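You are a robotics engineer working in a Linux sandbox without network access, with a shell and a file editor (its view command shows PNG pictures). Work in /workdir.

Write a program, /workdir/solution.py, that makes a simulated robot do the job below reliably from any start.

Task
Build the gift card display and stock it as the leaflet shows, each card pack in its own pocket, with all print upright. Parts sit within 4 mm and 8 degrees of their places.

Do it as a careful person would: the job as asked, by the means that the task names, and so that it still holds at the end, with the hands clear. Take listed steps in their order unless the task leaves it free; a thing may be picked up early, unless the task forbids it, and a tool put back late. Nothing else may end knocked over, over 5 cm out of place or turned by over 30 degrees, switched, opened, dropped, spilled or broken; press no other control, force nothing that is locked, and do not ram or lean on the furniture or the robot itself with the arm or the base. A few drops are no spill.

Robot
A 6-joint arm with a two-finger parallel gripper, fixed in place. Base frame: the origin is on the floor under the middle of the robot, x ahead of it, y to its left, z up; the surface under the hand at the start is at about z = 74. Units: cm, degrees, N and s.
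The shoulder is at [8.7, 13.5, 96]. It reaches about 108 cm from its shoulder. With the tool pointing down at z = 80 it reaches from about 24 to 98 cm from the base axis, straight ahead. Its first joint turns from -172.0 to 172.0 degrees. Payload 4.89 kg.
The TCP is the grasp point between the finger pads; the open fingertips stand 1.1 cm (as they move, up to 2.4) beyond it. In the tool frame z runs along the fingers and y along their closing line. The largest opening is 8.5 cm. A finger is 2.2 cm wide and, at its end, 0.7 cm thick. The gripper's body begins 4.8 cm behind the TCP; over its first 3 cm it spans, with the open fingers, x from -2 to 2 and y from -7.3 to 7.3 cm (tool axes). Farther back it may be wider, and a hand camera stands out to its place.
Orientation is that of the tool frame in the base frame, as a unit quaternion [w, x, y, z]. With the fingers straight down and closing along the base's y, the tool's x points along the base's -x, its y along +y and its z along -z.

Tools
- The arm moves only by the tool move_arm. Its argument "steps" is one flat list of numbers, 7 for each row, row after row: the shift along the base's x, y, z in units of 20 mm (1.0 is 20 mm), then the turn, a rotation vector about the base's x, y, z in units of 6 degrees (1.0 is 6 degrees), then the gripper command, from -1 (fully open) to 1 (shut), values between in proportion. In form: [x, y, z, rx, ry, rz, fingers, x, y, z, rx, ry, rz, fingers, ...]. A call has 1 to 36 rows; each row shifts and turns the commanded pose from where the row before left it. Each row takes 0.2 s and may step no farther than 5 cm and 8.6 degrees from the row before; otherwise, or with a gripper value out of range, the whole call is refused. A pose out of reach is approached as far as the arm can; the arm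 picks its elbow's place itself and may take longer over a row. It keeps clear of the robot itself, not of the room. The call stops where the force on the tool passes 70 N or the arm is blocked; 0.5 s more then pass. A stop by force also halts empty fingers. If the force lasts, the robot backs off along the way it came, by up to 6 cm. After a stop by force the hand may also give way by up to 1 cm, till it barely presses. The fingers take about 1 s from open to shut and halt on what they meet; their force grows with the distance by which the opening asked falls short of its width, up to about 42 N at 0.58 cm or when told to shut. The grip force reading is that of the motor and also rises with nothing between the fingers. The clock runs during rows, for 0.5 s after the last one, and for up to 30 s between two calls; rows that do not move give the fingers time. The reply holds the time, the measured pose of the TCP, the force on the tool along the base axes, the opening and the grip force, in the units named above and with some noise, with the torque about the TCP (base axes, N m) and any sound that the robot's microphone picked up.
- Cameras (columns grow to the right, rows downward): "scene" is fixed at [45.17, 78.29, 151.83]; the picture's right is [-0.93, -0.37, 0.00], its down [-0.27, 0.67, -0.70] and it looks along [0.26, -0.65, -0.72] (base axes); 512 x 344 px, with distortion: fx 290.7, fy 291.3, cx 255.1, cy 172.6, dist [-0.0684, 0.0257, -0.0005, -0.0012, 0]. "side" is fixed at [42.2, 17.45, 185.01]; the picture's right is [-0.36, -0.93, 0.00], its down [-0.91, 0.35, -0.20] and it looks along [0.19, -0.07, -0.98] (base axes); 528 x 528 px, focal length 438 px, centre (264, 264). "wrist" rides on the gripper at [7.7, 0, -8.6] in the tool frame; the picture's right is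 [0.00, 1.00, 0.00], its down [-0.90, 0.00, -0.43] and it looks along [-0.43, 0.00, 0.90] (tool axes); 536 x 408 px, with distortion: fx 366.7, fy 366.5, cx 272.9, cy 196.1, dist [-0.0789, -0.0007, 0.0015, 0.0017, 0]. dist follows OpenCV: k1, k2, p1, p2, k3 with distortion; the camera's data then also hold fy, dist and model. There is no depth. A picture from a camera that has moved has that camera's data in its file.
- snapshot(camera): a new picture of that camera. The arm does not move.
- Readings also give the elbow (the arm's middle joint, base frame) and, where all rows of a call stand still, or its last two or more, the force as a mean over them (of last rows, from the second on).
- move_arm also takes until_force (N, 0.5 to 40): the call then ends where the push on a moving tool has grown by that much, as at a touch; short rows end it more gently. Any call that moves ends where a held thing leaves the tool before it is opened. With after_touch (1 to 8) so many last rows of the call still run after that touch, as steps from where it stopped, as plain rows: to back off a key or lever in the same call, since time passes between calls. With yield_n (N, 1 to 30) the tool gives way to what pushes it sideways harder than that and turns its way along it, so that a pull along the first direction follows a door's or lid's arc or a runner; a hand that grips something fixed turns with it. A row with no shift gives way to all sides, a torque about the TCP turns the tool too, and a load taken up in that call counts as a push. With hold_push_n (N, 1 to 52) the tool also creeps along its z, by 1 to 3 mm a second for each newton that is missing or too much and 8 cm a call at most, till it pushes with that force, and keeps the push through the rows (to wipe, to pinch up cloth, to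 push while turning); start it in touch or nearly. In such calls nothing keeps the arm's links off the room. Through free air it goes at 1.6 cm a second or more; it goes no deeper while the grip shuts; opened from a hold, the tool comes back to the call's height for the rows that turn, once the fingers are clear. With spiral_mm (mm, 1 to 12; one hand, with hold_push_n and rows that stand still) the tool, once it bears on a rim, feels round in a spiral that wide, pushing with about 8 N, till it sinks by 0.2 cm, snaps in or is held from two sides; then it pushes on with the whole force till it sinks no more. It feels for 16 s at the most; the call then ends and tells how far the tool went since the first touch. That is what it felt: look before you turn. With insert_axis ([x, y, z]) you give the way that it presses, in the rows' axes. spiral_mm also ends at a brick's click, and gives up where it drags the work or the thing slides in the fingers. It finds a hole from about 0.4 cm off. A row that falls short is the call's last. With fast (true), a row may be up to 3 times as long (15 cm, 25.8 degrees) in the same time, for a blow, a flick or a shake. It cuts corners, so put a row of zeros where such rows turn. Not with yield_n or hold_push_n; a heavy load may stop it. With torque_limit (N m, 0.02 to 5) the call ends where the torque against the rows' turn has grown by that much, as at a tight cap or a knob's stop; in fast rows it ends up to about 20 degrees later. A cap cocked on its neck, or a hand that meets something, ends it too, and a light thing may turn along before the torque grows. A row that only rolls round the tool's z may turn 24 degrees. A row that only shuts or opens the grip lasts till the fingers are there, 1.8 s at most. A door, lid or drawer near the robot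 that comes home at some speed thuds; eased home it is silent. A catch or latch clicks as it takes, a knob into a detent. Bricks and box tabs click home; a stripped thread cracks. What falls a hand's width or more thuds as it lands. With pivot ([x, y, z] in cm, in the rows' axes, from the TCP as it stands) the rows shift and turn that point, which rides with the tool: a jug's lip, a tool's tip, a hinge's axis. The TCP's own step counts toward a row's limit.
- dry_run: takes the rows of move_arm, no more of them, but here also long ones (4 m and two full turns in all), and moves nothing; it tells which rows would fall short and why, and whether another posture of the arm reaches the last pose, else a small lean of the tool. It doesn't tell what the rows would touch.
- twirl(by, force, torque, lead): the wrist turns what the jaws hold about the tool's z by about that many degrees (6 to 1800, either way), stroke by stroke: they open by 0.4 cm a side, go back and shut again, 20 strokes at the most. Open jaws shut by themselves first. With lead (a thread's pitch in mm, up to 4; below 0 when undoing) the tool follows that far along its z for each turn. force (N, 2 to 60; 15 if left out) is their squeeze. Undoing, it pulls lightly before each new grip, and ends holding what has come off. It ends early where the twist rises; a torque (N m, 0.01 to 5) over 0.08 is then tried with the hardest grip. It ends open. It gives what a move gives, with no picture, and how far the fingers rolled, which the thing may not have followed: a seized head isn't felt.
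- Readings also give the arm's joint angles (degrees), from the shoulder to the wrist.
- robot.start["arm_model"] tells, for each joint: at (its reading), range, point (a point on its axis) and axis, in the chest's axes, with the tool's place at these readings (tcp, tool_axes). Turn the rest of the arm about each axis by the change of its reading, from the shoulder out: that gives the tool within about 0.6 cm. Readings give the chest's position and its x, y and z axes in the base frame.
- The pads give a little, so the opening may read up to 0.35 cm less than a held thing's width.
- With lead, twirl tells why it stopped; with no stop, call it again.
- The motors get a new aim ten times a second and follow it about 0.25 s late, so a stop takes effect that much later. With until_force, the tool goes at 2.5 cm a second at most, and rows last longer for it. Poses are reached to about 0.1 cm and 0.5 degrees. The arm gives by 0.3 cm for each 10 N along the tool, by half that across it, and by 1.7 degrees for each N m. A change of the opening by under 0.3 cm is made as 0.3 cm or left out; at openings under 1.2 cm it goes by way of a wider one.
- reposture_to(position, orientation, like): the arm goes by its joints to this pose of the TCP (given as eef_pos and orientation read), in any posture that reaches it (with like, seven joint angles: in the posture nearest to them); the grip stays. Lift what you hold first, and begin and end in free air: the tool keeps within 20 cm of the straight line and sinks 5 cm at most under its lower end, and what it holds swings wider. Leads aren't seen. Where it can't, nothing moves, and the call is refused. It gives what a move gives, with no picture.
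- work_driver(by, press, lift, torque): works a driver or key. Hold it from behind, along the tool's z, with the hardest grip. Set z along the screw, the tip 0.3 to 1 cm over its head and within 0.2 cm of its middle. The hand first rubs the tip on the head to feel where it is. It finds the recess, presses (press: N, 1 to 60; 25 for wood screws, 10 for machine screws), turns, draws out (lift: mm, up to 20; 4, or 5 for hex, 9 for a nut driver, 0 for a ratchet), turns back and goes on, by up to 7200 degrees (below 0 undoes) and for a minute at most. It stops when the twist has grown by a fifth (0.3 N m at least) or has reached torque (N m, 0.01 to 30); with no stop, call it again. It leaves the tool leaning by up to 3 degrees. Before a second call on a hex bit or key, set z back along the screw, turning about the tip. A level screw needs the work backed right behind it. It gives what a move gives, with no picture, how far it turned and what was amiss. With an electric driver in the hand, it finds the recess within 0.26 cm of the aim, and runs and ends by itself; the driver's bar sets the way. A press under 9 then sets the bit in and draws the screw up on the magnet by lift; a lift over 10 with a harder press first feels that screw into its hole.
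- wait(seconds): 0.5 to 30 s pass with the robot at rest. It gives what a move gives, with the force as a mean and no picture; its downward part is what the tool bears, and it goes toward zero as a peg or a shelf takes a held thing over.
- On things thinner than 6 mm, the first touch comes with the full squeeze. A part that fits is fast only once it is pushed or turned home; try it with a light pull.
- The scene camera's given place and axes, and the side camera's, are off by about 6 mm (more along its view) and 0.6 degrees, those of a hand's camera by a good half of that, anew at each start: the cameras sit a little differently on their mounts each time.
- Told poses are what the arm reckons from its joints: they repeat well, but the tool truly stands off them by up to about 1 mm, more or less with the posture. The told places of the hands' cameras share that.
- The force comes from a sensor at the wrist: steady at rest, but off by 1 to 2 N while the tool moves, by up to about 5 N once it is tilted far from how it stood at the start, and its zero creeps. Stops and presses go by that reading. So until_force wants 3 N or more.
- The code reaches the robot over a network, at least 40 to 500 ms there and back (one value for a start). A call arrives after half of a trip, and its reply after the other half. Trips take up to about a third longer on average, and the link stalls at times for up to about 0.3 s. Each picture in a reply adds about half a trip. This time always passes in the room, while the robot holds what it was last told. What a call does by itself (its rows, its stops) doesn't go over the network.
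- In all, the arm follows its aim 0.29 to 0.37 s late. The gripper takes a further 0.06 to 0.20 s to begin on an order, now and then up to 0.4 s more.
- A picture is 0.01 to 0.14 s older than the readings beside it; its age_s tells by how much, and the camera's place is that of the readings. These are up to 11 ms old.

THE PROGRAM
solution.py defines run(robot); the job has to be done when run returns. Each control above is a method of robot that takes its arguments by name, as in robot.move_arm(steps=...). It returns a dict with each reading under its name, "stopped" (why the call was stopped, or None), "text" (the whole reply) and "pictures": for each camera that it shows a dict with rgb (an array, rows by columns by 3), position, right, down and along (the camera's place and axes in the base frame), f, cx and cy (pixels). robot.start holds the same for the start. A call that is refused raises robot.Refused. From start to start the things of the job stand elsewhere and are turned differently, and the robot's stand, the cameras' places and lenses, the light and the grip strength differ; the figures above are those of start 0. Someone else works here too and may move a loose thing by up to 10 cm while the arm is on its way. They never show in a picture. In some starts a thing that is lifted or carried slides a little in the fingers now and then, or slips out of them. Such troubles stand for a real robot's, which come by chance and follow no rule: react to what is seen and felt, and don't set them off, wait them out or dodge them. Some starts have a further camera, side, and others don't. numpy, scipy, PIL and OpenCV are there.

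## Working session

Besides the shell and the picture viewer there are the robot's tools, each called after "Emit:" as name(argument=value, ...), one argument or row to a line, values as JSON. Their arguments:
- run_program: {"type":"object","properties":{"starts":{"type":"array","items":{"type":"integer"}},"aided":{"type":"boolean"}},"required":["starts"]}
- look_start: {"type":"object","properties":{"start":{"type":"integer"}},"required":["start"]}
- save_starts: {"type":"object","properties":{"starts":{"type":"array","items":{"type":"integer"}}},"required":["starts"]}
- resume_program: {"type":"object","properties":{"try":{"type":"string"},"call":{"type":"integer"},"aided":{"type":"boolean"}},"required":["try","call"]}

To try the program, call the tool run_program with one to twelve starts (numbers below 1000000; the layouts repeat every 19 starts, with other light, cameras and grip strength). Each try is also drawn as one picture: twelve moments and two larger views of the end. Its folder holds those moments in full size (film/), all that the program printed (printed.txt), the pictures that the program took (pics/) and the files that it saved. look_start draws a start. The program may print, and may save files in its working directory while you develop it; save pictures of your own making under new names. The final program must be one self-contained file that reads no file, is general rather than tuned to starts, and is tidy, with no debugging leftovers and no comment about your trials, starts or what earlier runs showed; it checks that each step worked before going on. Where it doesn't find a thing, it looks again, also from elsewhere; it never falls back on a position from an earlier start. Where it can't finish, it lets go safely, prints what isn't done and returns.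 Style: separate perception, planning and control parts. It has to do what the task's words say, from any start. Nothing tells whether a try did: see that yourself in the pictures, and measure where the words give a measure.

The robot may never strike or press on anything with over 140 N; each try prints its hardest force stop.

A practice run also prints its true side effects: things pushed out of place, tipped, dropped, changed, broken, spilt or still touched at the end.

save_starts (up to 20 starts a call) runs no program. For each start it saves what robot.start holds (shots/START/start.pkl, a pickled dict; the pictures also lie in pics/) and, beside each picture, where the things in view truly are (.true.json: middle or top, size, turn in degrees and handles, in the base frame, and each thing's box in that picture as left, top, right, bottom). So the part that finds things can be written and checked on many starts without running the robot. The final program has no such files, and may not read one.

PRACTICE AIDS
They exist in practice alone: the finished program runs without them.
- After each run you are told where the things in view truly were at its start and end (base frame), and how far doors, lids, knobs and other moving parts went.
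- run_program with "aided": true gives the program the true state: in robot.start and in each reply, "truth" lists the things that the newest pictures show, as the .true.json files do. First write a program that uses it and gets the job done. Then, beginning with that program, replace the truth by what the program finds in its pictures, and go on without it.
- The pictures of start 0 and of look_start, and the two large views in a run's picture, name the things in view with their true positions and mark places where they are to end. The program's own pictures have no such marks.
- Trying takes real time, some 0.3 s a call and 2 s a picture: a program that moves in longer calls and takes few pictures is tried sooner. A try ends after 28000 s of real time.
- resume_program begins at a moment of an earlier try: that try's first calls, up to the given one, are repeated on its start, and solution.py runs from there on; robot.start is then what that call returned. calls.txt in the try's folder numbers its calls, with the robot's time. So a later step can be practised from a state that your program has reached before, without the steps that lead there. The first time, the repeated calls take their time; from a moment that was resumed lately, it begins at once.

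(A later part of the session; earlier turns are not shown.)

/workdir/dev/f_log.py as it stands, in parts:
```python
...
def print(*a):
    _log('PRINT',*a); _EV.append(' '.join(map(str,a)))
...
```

Emit:
run_program(
  starts=[140,141,142,143,144,145,146,147,148,149],
)

```text
start 140: the program ran to its end; ended at 718 s after 365 calls; force stops 0; side effects: none; picture: runs/027_start140/film.png
truly, at the start (base frame, cm): stepped side middle [69.5, -30.6, 81.9], turned -110.0 degrees; stepped side middle [74.2, -32.3, 81.9], turned -110.0 degrees; card shelf middle [43.5, 9.5, 75.6], turned -60.0 degrees; card shelf middle [55.7, 23.7, 75.6], turned -88.0 degrees; card shelf middle [67.9, 27.1, 75.6], turned -95.0 degrees; green card pack middle [85.8, -35.1, 76.7], turned -112.0 degrees; red card pack middle [78.0, -12.4, 76.7], turned 87.0 degrees; purple card pack middle [53.2, -39.2, 76.7], turned -146.0 degrees; pink card pack middle [68.7, -46.1, 76.7], turned 22.0 degrees; orange card pack middle [76.0, 0.5, 76.7], turned 84.0 degrees; blue card pack middle [57.0, -28.4, 76.7], turned 33.0 degrees; orange strip middle [74.6, 18.4, 76.8], turned -91.0 degrees; header sign middle [78.9, 18.4, 79.8], turned -91.0 degrees; display base middle [62.5, -3.0, 75.3], turned -90.0 degrees; side rack middle [71.9, -31.5, 75.0], turned -110.0 degrees
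truly, at the end (base frame, cm): stepped side middle [63.3, 7.1, 82.1], turned 0.0 degrees; stepped side middle [63.3, -13.1, 82.1], turned 0.0 degrees; card shelf middle [57.8, -3.0, 78.8], turned -90.0 degrees; card shelf middle [62.6, -2.9, 82.0], turned -90.0 degrees; card shelf middle [67.4, -3.1, 85.2], turned 90.0 degrees; green card pack middle [57.8, 1.9, 81.1], turned 90.0 degrees; red card pack middle [57.8, -7.8, 81.1], turned -90.0 degrees; purple card pack middle [62.7, 2.0, 84.3], turned 90.0 degrees; pink card pack middle [62.7, -7.8, 84.3], turned -90.0 degrees; orange card pack middle [67.4, 1.8, 87.5], turned -90.0 degrees; blue card pack middle [67.4, -7.9, 87.5], turned -90.0 degrees; orange strip middle [54.1, -3.0, 77.0], turned -90.0 degrees; header sign middle [70.1, -3.1, 91.5], turned -90.0 degrees; display base middle [62.5, -3.0, 75.3], turned -90.0 degrees; sign rack middle [77.1, 18.4, 75.0], turned -91.0 degrees; side rack middle [71.9, -31.4, 75.0], turned -110.0 degrees
The display is built and stocked.

start 141: the program ran to its end; ended at 851 s after 387 calls; force stops 0; side effects: none; picture: runs/027_start141/film.png
truly, at the start (base frame, cm): stepped side middle [67.0, -38.8, 81.9], turned -97.0 degrees; stepped side middle [72.0, -39.4, 81.9], turned -97.0 degrees; card shelf middle [38.0, 9.1, 75.6], turned 73.0 degrees; card shelf middle [53.2, 23.5, 75.6], turned -89.0 degrees; card shelf middle [58.6, 24.2, 75.6], turned 87.0 degrees; green card pack middle [60.6, -45.9, 76.7], turned -70.0 degrees; red card pack middle [87.7, -33.9, 76.7], turned -8.0 degrees; purple card pack middle [56.6, -27.3, 76.7], turned 4.0 degrees; pink card pack middle [58.4, -34.0, 76.7], turned 23.0 degrees; orange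 card pack middle [44.0, -43.4, 76.7], turned -29.0 degrees; blue card pack middle [35.2, -19.9, 76.7], turned 63.0 degrees; orange strip middle [71.2, 24.4, 76.8], turned -95.0 degrees; header sign middle [75.5, 24.0, 79.8], turned -95.0 degrees; display base middle [57.5, -8.0, 75.3], turned -90.0 degrees; side rack middle [69.5, -39.1, 75.0], turned -97.0 degrees
truly, at the end (base frame, cm): stepped side middle [58.3, 2.1, 82.1], turned 0.0 degrees; stepped side middle [58.3, -18.1, 82.1], turned 0.0 degrees; card shelf middle [52.8, -8.1, 78.8], turned -90.0 degrees; card shelf middle [57.5, -8.1, 82.0], turned -90.0 degrees; card shelf middle [62.3, -8.1, 85.2], turned -90.0 degrees; green card pack middle [52.7, -3.3, 81.1], turned -90.0 degrees; red card pack middle [52.8, -13.0, 81.1], turned 90.0 degrees; purple card pack middle [57.5, -3.2, 84.3], turned -90.0 degrees; pink card pack middle [57.5, -12.8, 84.3], turned -90.0 degrees; orange card pack middle [62.3, -3.2, 87.5], turned -90.0 degrees; blue card pack middle [62.4, -12.8, 87.5], turned -90.0 degrees; orange strip middle [49.1, -8.0, 77.0], turned -90.0 degrees; header sign middle [65.0, -8.0, 91.5], turned -90.0 degrees; display base middle [57.5, -8.0, 75.3], turned -90.0 degrees
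Looking again, as the arm stopped on its way: stopped in row 6: the held thing left the tool; the commanded pose is now the measured one.
Looking again, as the arm stopped on its way: stopped in row 5: the held thing left the tool; the commanded pose is now the measured one.
The display is built and stocked.

start 142: the program ran to its end; ended at 791 s after 401 calls; force stops 0; side effects: none; picture: runs/027_start142/film.png
truly, at the start (base frame, cm): stepped side middle [86.3, -27.2, 81.9], turned -126.0 degrees; stepped side middle [90.4, -30.1, 81.9], turned -126.0 degrees; card shelf middle [61.3, 34.7, 75.6], turned -119.0 degrees; card shelf middle [74.0, 31.3, 75.6], turned -94.0 degrees; card shelf middle [53.1, 12.5, 75.6], turned 171.0 degrees; green card pack middle [86.9, -47.1, 76.7], turned -142.0 degrees; red card pack middle [56.9, -32.4, 76.7], turned -173.0 degrees; purple card pack middle [92.1, -13.0, 76.7], turned -113.0 degrees; pink card pack middle [59.9, -23.8, 76.7], turned 146.0 degrees; orange card pack middle [95.4, 0.2, 76.7], turned -77.0 degrees; blue card pack middle [69.3, -34.6, 76.7], turned 172.0 degrees; orange strip middle [82.5, 24.5, 76.8], turned -97.0 degrees; header sign middle [86.8, 23.9, 79.8], turned -97.0 degrees; display base middle [77.5, -3.0, 75.3], turned -90.0 degrees
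truly, at the end (base frame, cm): stepped side middle [78.3, 7.1, 82.1], turned 0.0 degrees; stepped side middle [78.3, -13.1, 82.1], turned 0.0 degrees; card shelf middle [77.6, -3.1, 82.0], turned 90.0 degrees; card shelf middle [82.4, -3.0, 85.2], turned 90.0 degrees; card shelf middle [72.8, -3.1, 78.8], turned 90.0 degrees; green card pack middle [72.7, 1.8, 81.1], turned 90.0 degrees; red card pack middle [72.7, -7.9, 81.1], turned 90.0 degrees; purple card pack middle [77.6, 1.8, 84.3], turned 90.0 degrees; pink card pack middle [77.6, -8.0, 84.3], turned 90.0 degrees; orange card pack middle [82.4, 1.9, 87.5], turned -90.0 degrees; blue card pack middle [82.5, -7.7, 87.5], turned 90.0 degrees; orange strip middle [69.1, -3.0, 77.0], turned -90.0 degrees; header sign middle [85.2, -3.1, 91.5], turned -90.0 degrees; display base middle [77.5, -3.0, 75.3], turned -90.0 degrees; sign rack middle [84.8, 24.2, 75.0], turned -97.0 degrees; side rack middle [88.3, -28.7, 75.0], turned -126.0 degrees
Looking again, as the arm stopped on its way: stopped in row 4: the held thing left the tool; the commanded pose is now the measured one.
The display is built and stocked.

start 143: the program ran to its end; ended at 802 s after 360 calls; force stops 0; side effects: none; picture: runs/027_start143/film.png
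truly, at the start (base frame, cm): stepped side middle [76.4, -32.1, 81.9], turned -94.0 degrees; stepped side middle [81.4, -32.4, 81.9], turned -94.0 degrees; card shelf middle [49.2, 15.2, 75.6], turned -110.0 degrees; card shelf middle [63.0, 25.7, 75.6], turned -104.0 degrees; card shelf middle [72.3, 25.0, 75.6], turned -85.0 degrees; green card pack middle [76.5, -20.3, 76.7], turned 166.0 degrees; red card pack middle [66.0, -21.4, 76.7], turned -154.0 degrees; purple card pack middle [54.4, -39.7, 76.7], turned -53.0 degrees; pink card pack middle [65.3, -32.3, 76.7], turned 92.0 degrees; orange card pack middle [79.5, -47.0, 76.7], turned 123.0 degrees; blue card pack middle [54.2, -23.4, 76.7], turned 110.0 degrees; orange strip middle [79.2, 28.9, 76.8], turned -95.0 degrees; header sign middle [83.5, 28.5, 79.8], turned -95.0 degrees
truly, at the end (base frame, cm): stepped side middle [68.3, 7.1, 82.1], turned 0.0 degrees; stepped side middle [68.3, -13.1, 82.1], turned 0.0 degrees; card shelf middle [62.8, -3.1, 78.8], turned 90.0 degrees; card shelf middle [67.6, -3.0, 82.0], turned -90.0 degrees; card shelf middle [72.4, -3.0, 85.2], turned 90.0 degrees; green card pack middle [62.8, 1.7, 81.1], turned -89.0 degrees; red card pack middle [62.7, -8.0, 81.1], turned -90.0 degrees; purple card pack middle [67.6, 1.9, 84.3], turned -90.0 degrees; pink card pack middle [67.6, -7.9, 84.3], turned -90.0 degrees; orange card pack middle [72.3, 1.8, 87.5], turned -90.0 degrees; blue card pack middle [72.4, -7.7, 87.5], turned 90.0 degrees; orange strip middle [59.1, -3.0, 77.0], turned -90.0 degrees; header sign middle [75.1, -3.1, 91.5], turned -90.0 degrees; display base middle [67.5, -3.0, 75.3], turned -90.0 degrees
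The display is built and stocked.

start 144: the program ran to its end; ended at 829 s after 405 calls; force stops 0; side effects: none; picture: runs/027_start144/film.png
truly, at the start (base frame, cm): stepped side middle [75.7, -30.2, 81.9], turned -115.0 degrees; stepped side middle [80.3, -32.3, 81.9], turned -115.0 degrees; card shelf middle [47.2, 3.8, 75.6], turned 100.0 degrees; card shelf middle [59.2, 26.5, 75.6], turned -102.0 degrees; card shelf middle [68.3, 30.1, 75.6], turned -83.0 degrees; green card pack middle [68.5, -33.7, 76.7], turned 97.0 degrees; red card pack middle [59.1, -38.0, 76.7], turned -166.0 degrees; purple card pack middle [54.1, -21.0, 76.7], turned 0.0 degrees; pink card pack middle [41.7, -31.0, 76.7], turned 52.0 degrees; orange card pack middle [93.9, -32.6, 76.7], turned 35.0 degrees; blue card pack middle [68.8, -19.5, 76.7], turned 12.0 degrees; orange strip middle [79.0, 26.9, 76.8], turned -76.0 degrees; header sign middle [83.2, 27.9, 79.8], turned -76.0 degrees
truly, at the end (base frame, cm): stepped side middle [68.3, 7.1, 82.1], turned 0.0 degrees; stepped side middle [68.3, -13.1, 82.1], turned 0.0 degrees; card shelf middle [62.8, -2.9, 78.8], turned -90.0 degrees; card shelf middle [67.6, -2.9, 82.0], turned -90.0 degrees; card shelf middle [72.4, -2.9, 85.2], turned 90.0 degrees; green card pack middle [62.8, 1.9, 81.1], turned -90.0 degrees; red card pack middle [62.8, -7.8, 81.1], turned -90.0 degrees; purple card pack middle [67.6, 1.8, 84.3], turned 90.0 degrees; pink card pack middle [67.6, -7.9, 84.3], turned 90.0 degrees; orange card pack middle [72.4, 2.0, 87.5], turned -90.0 degrees; blue card pack middle [72.5, -7.7, 87.5], turned 90.0 degrees; orange strip middle [59.1, -3.0, 77.0], turned -90.0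 degrees; header sign middle [75.2, -2.9, 91.5], turned -90.0 degrees; display base middle [67.5, -3.0, 75.3], turned -90.0 degrees
Looking again, as the arm stopped on its way: stopped in row 13: the held thing left the tool; the commanded pose is now the measured one.
Looking again, as the arm stopped on its way: stopped in row 7: the held thing left the tool; the commanded pose is now the measured one.
The display is built and stocked.

start 145: the program ran to its end; ended at 801 s after 421 calls; force stops 0; side effects: none; picture: runs/027_start145/film.png
truly, at the start (base frame, cm): stepped side middle [89.7, -25.4, 81.9], turned -94.0 degrees; stepped side middle [94.6, -25.7, 81.9], turned -94.0 degrees; card shelf middle [55.8, 19.3, 75.6], turned -70.0 degrees; card shelf middle [72.6, 28.7, 75.6], turned -84.0 degrees; card shelf middle [81.6, 30.9, 75.6], turned -88.0 degrees; green card pack middle [73.3, -29.3, 76.7], turned -40.0 degrees; red card pack middle [55.3, -35.1, 76.7], turned -72.0 degrees; purple card pack middle [93.9, -8.0, 76.7], turned 64.0 degrees; pink card pack middle [65.8, -30.2, 76.7], turned -97.0 degrees; orange card pack middle [76.1, -22.4, 76.7], turned -177.0 degrees; blue card pack middle [56.6, -16.9, 76.7], turned 19.0 degrees; orange strip middle [89.6, 33.6, 76.8], turned -89.0 degrees; header sign middle [94.0, 33.7, 79.8], turned -89.0 degrees; display base middle [77.5, 2.0, 75.3], turned -90.0 degrees
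truly, at the end (base frame, cm): stepped side middle [78.3, 12.1, 82.1], turned 0.0 degrees; stepped side middle [78.3, -8.1, 82.1], turned 0.0 degrees; card shelf middle [72.8, 1.9, 78.8], turned -90.0 degrees; card shelf middle [77.6, 2.0, 82.0], turned -90.0 degrees; card shelf middle [82.4, 1.9, 85.2], turned 90.0 degrees; green card pack middle [72.8, 6.6, 81.1], turned 90.0 degrees; red card pack middle [72.8, -2.9, 81.1], turned -90.0 degrees; purple card pack middle [77.6, 6.7, 84.3], turned 90.0 degrees; pink card pack middle [77.6, -3.0, 84.3], turned -90.0 degrees; orange card pack middle [82.4, 6.8, 87.5], turned 90.0 degrees; blue card pack middle [82.4, -3.0, 87.5], turned 90.0 degrees; orange strip middle [69.1, 2.0, 77.0], turned -90.0 degrees; header sign middle [85.1, 2.0, 91.5], turned -90.0 degrees; display base middle [77.5, 2.0, 75.3], turned -90.0 degrees
Looking again, as the arm stopped on its way: stopped in row 4: the held thing left the tool; the commanded pose is now the measured one.
Looking again, as the arm stopped on its way: stopped in row 5: the held thing left the tool; the commanded pose is now the measured one.
The display is built and stocked.

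start 146: the program ran to its end; ended at 684 s after 366 calls; force stops 0; side effects: none; picture: runs/027_start146/film.png
truly, at the start (base frame, cm): stepped side middle [86.4, -21.1, 81.9], turned -94.0 degrees; stepped side middle [91.3, -21.5, 81.9], turned -94.0 degrees; card shelf middle [54.4, 31.4, 75.6], turned -156.0 degrees; card shelf middle [69.5, 45.5, 75.6], turned -85.0 degrees; card shelf middle [77.2, 36.1, 75.6], turned -84.0 degrees; green card pack middle [77.4, -18.0, 76.7], turned -106.0 degrees; red card pack middle [49.5, 0.5, 76.7], turned -95.0 degrees; purple card pack middle [59.7, 1.5, 76.7], turned 98.0 degrees; pink card pack middle [77.8, -10.4, 76.7], turned 179.0 degrees; orange card pack middle [93.2, -36.6, 76.7], turned -141.0 degrees; blue card pack middle [70.1, -25.7, 76.7], turned -15.0 degrees; orange strip middle [88.2, 35.9, 76.8], turned -101.0 degrees; header sign middle [92.4, 35.1, 79.8], turned -101.0 degrees
truly, at the end (base frame, cm): stepped side middle [78.3, 17.1, 82.1], turned 0.0 degrees; stepped side middle [78.3, -3.1, 82.1], turned 0.0 degrees; card shelf middle [72.8, 6.9, 78.8], turned 90.0 degrees; card shelf middle [77.6, 7.0, 82.0], turned -90.0 degrees; card shelf middle [82.4, 6.9, 85.2], turned 90.0 degrees; green card pack middle [72.9, 11.7, 81.1], turned -90.0 degrees; red card pack middle [72.9, 2.1, 81.1], turned -90.0 degrees; purple card pack middle [77.7, 11.7, 84.3], turned -90.0 degrees; pink card pack middle [77.6, 2.1, 84.3], turned -90.0 degrees; orange card pack middle [82.4, 11.7, 87.5], turned 90.0 degrees; blue card pack middle [82.4, 2.0, 87.5], turned 90.0 degrees; orange strip middle [69.1, 7.0, 77.0], turned -90.0 degrees; header sign middle [84.9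, 7.0, 91.5], turned -90.0 degrees; display base middle [77.5, 7.0, 75.3], turned -90.0 degrees
The display is built and stocked.

start 147: the program ran to its end; ended at 657 s after 356 calls; force stops 0; side effects: none; picture: runs/027_start147/film.png
truly, at the start (base frame, cm): stepped side middle [80.0, -36.1, 81.9], turned -64.0 degrees; stepped side middle [84.5, -33.9, 81.9], turned -64.0 degrees; card shelf middle [44.8, 11.5, 75.6], turned -123.0 degrees; card shelf middle [64.6, 28.9, 75.6], turned -69.0 degrees; card shelf middle [87.8, 1.8, 75.6], turned 91.0 degrees; green card pack middle [41.8, -28.6, 76.7], turned 46.0 degrees; red card pack middle [56.8, -22.5, 76.7], turned -110.0 degrees; purple card pack middle [42.3, -11.2, 76.7], turned -60.0 degrees; pink card pack middle [70.5, -47.0, 76.7], turned -84.0 degrees; orange card pack middle [70.2, -23.8, 76.7], turned 98.0 degrees; blue card pack middle [59.0, -45.4, 76.7], turned 87.0 degrees; orange strip middle [82.7, 28.6, 76.8], turned -89.0 degrees; header sign middle [87.0, 28.7, 79.8], turned -89.0 degrees; sign rack middle [85.0, 28.6, 75.0], turned -89.0 degrees
truly, at the end (base frame, cm): stepped side middle [68.3, 7.1, 82.1], turned 0.0 degrees; stepped side middle [68.3, -13.1, 82.1], turned 0.0 degrees; card shelf middle [62.8, -2.9, 78.8], turned -90.0 degrees; card shelf middle [67.5, -2.9, 82.0], turned 90.0 degrees; card shelf middle [72.4, -3.1, 85.2], turned 90.0 degrees; green card pack middle [62.8, 1.9, 81.1], turned 90.0 degrees; red card pack middle [62.9, -7.8, 81.1], turned -90.0 degrees; purple card pack middle [67.5, 1.9, 84.3], turned 90.0 degrees; pink card pack middle [67.6, -7.8, 84.3], turned 90.0 degrees; orange card pack middle [72.4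, 1.7, 87.5], turned -90.0 degrees; blue card pack middle [72.3, -7.8, 87.5], turned -90.0 degrees; orange strip middle [59.1, -3.0, 77.0], turned -90.0 degrees; header sign middle [75.1, -3.0, 91.5], turned -90.0 degrees; display base middle [67.5, -3.0, 75.3], turned -90.0 degrees
The display is built and stocked.

start 148: the program ran to its end; ended at 767 s after 365 calls; force stops 0; side effects: none; picture: runs/027_start148/film.png
truly, at the start (base frame, cm): stepped side middle [75.5, -21.9, 81.9], turned -63.0 degrees; stepped side middle [80.0, -19.6, 81.9], turned -63.0 degrees; card shelf middle [49.0, 20.9, 75.6], turned -138.0 degrees; card shelf middle [68.2, 29.1, 75.6], turned -105.0 degrees; card shelf middle [76.4, 32.2, 75.6], turned -85.0 degrees; green card pack middle [53.7, -6.4, 76.7], turned -112.0 degrees; red card pack middle [61.4, -17.3, 76.7], turned -63.0 degrees; purple card pack middle [64.2, -45.5, 76.7], turned 105.0 degrees; pink card pack middle [88.1, 2.5, 76.7], turned 107.0 degrees; orange card pack middle [49.0, -16.2, 76.7], turned 16.0 degrees; blue card pack middle [55.7, -25.5, 76.7], turned 165.0 degrees; orange strip middle [83.8, 34.8, 76.8], turned -92.0 degrees; header sign middle [88.1, 34.7, 79.8], turned -92.0 degrees; display base middle [72.5, 2.0, 75.3], turned -90.0 degrees; sign rack middle [86.0, 34.7, 75.0], turned -92.0 degrees
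truly, at the end (base frame, cm): stepped side middle [73.3, 12.1, 82.1], turned 0.0 degrees; stepped side middle [73.3, -8.1, 82.1], turned 0.0 degrees; card shelf middle [67.8, 2.1, 78.8], turned -90.0 degrees; card shelf middle [72.6, 2.1, 82.0], turned -90.0 degrees; card shelf middle [77.4, 2.0, 85.2], turned -90.0 degrees; green card pack middle [67.8, 6.9, 81.1], turned -90.0 degrees; red card pack middle [67.7, -2.7, 81.1], turned 90.0 degrees; purple card pack middle [72.6, 6.9, 84.3], turned -90.0 degrees; pink card pack middle [72.6, -2.7, 84.3], turned -90.0 degrees; orange card pack middle [77.4, 6.8, 87.5], turned 90.0 degrees; blue card pack middle [77.3, -3.0, 87.5], turned -90.0 degrees; orange strip middle [64.1, 2.0, 77.0], turned -90.0 degrees; header sign middle [80.1, 2.0, 91.5], turned -90.0 degrees; display base middle [72.5, 2.0, 75.3], turned -90.0 degrees; side rack middle [77.7, -20.8, 75.0], turned -63.0 degrees
Looking again, as the shelf has moved.
The display is built and stocked.

start 149: the program ran to its end; ended at 713 s after 347 calls; force stops 0; side effects: none; picture: runs/027_start149/film.png
truly, at the start (base frame, cm): stepped side middle [80.8, -22.7, 81.9], turned -103.0 degrees; stepped side middle [85.7, -23.8, 81.9], turned -103.0 degrees; card shelf middle [62.4, 48.0, 75.6], turned 111.0 degrees; card shelf middle [58.2, 23.1, 75.6], turned -90.0 degrees; card shelf middle [75.9, 33.2, 75.6], turned 84.0 degrees; green card pack middle [64.3, -25.6, 76.7], turned 78.0 degrees; red card pack middle [55.6, -10.9, 76.7], turned 99.0 degrees; purple card pack middle [47.3, -13.0, 76.7], turned 163.0 degrees; pink card pack middle [72.1, -32.1, 76.7], turned -52.0 degrees; orange card pack middle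 [86.2, 5.8, 76.7], turned -77.0 degrees; blue card pack middle [72.1, -12.6, 76.7], turned 59.0 degrees; orange strip middle [87.1, 39.0, 76.8], turned -88.0 degrees; header sign middle [91.4, 39.2, 79.8], turned -88.0 degrees; display base middle [72.5, 7.0, 75.3], turned -90.0 degrees
truly, at the end (base frame, cm): stepped side middle [73.3, 17.1, 82.1], turned 0.0 degrees; stepped side middle [73.3, -3.1, 82.1], turned 0.0 degrees; card shelf middle [72.6, 7.0, 82.0], turned -90.0 degrees; card shelf middle [67.8, 7.0, 78.8], turned 90.0 degrees; card shelf middle [77.4, 7.0, 85.2], turned 90.0 degrees; green card pack middle [67.8, 11.8, 81.1], turned 90.0 degrees; red card pack middle [67.8, 2.1, 81.1], turned -90.0 degrees; purple card pack middle [72.6, 11.8, 84.3], turned -90.0 degrees; pink card pack middle [72.6, 2.2, 84.3], turned 90.0 degrees; orange card pack middle [77.4, 11.8, 87.5], turned 90.0 degrees; blue card pack middle [77.4, 2.1, 87.5], turned 90.0 degrees; orange strip middle [64.1, 7.0, 77.0], turned -90.0 degrees; header sign middle [80.0, 7.0, 91.5], turned -90.0 degrees; display base middle [72.5, 7.0, 75.3], turned -90.0 degrees
The display is built and stocked.
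```

```bash
cd /workdir/runs && ls 027_start141 027_start141/film; cat 027_start141/printed.txt | head; python - <<'EOF'
from PIL import Image
print(Image.open('/workdir/runs/027_start141/film.png').size)
import glob
for f in sorted(glob.glob('/workdir/runs/027_start141/film/*'))[-4:]:
    try: print(f,Image.open(f).size)
    except Exception as e: print(f,e)
EOF
```

```text
027_start141:
calls.txt
film
film.png
pics
printed.txt
solution.py

027_start141/film:
00_0s.png
01_28s.png
02_85s.png
03_112s.png
04_144s.png
05_211s.png
06_267s.png
07_371s.png
08_462s.png
09_572s.png
10_786s.png
11_851s.png
Looking again, as the arm stopped on its way: stopped in row 6: the held thing left the tool; the commanded pose is now the measured one.
Looking again, as the arm stopped on its way: stopped in row 5: the held thing left the tool; the commanded pose is now the measured one.
The display is built and stocked.
(1280, 1000)
/workdir/runs/027_start141/film/08_462s.png (640, 400)
/workdir/runs/027_start141/film/09_572s.png (640, 400)
/workdir/runs/027_start141/film/10_786s.png (640, 400)
/workdir/runs/027_start141/film/11_851s.png (640, 400)
```

View /workdir/runs/027_start141/film.png

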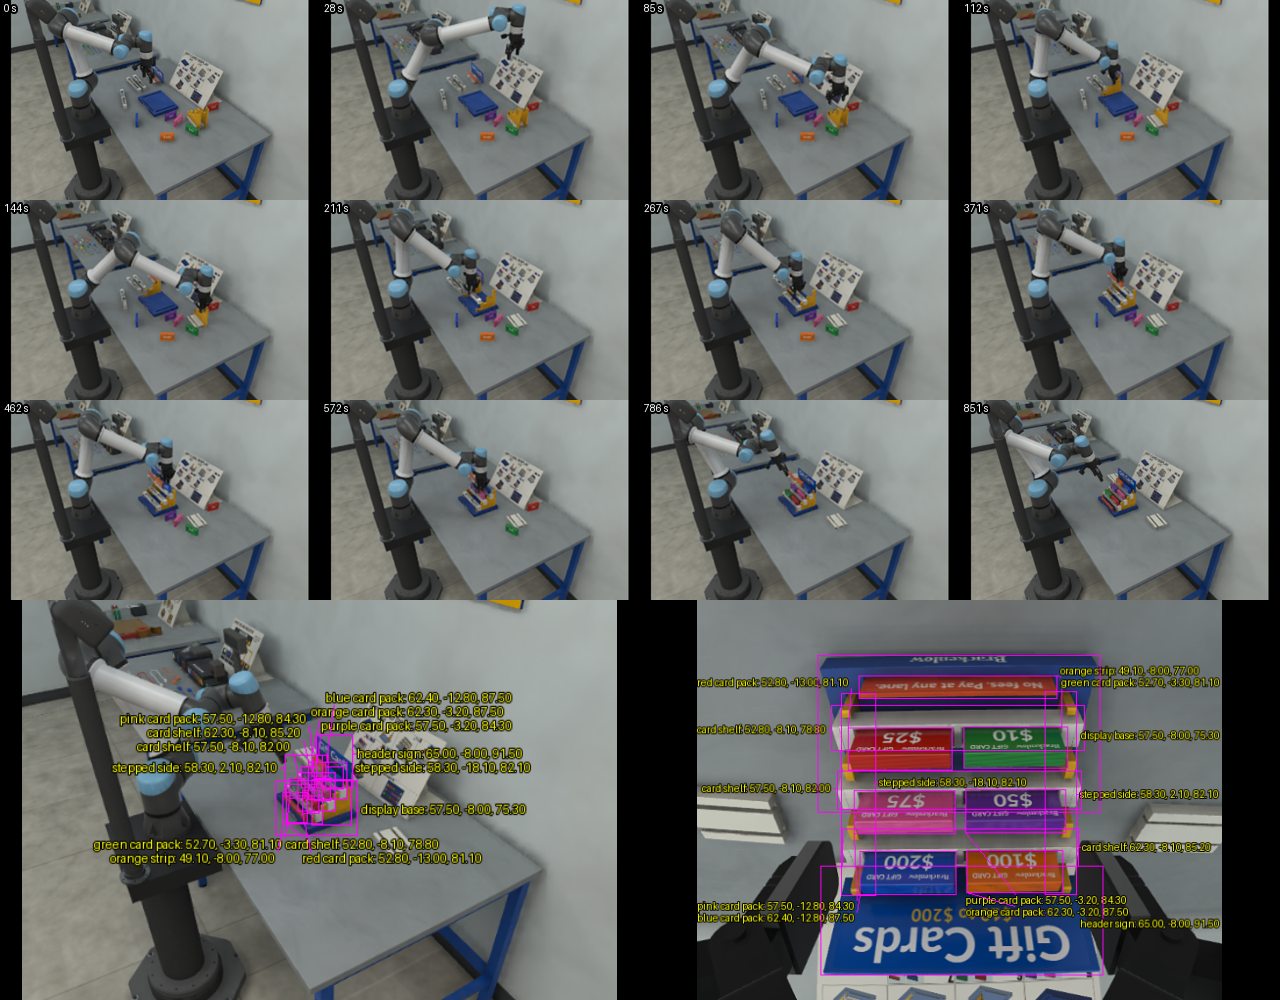

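```bash
cd /workdir/dev && cat > ends.py <<'EOF'
import sys,glob,os,cv2,numpy as np
ims=[]
for d in sorted(glob.glob(f'/workdir/runs/{sys.argv[1]}_*')):
    f=sorted(glob.glob(d+'/pics/*_wrist.png'),key=lambda f:int(os.path.basename(f).split('_')[0]))[-1]
    im=np.ascontiguousarray(cv2.imread(f)[::-1,::-1][:, 88:448])
    cv2.putText(im,d[-3:],(4,400),0,0.8,(0,255,255),2); ims.append(im)
while len(ims)%5: ims.append(ims[0]*0)
cv2.imwrite('/workdir/view/ends.png',np.vstack([np.hstack(ims[i:i+5]) for i in range(0,len(ims),5)]))
EOF
python ends.py 027
```

```text
(no output)
```

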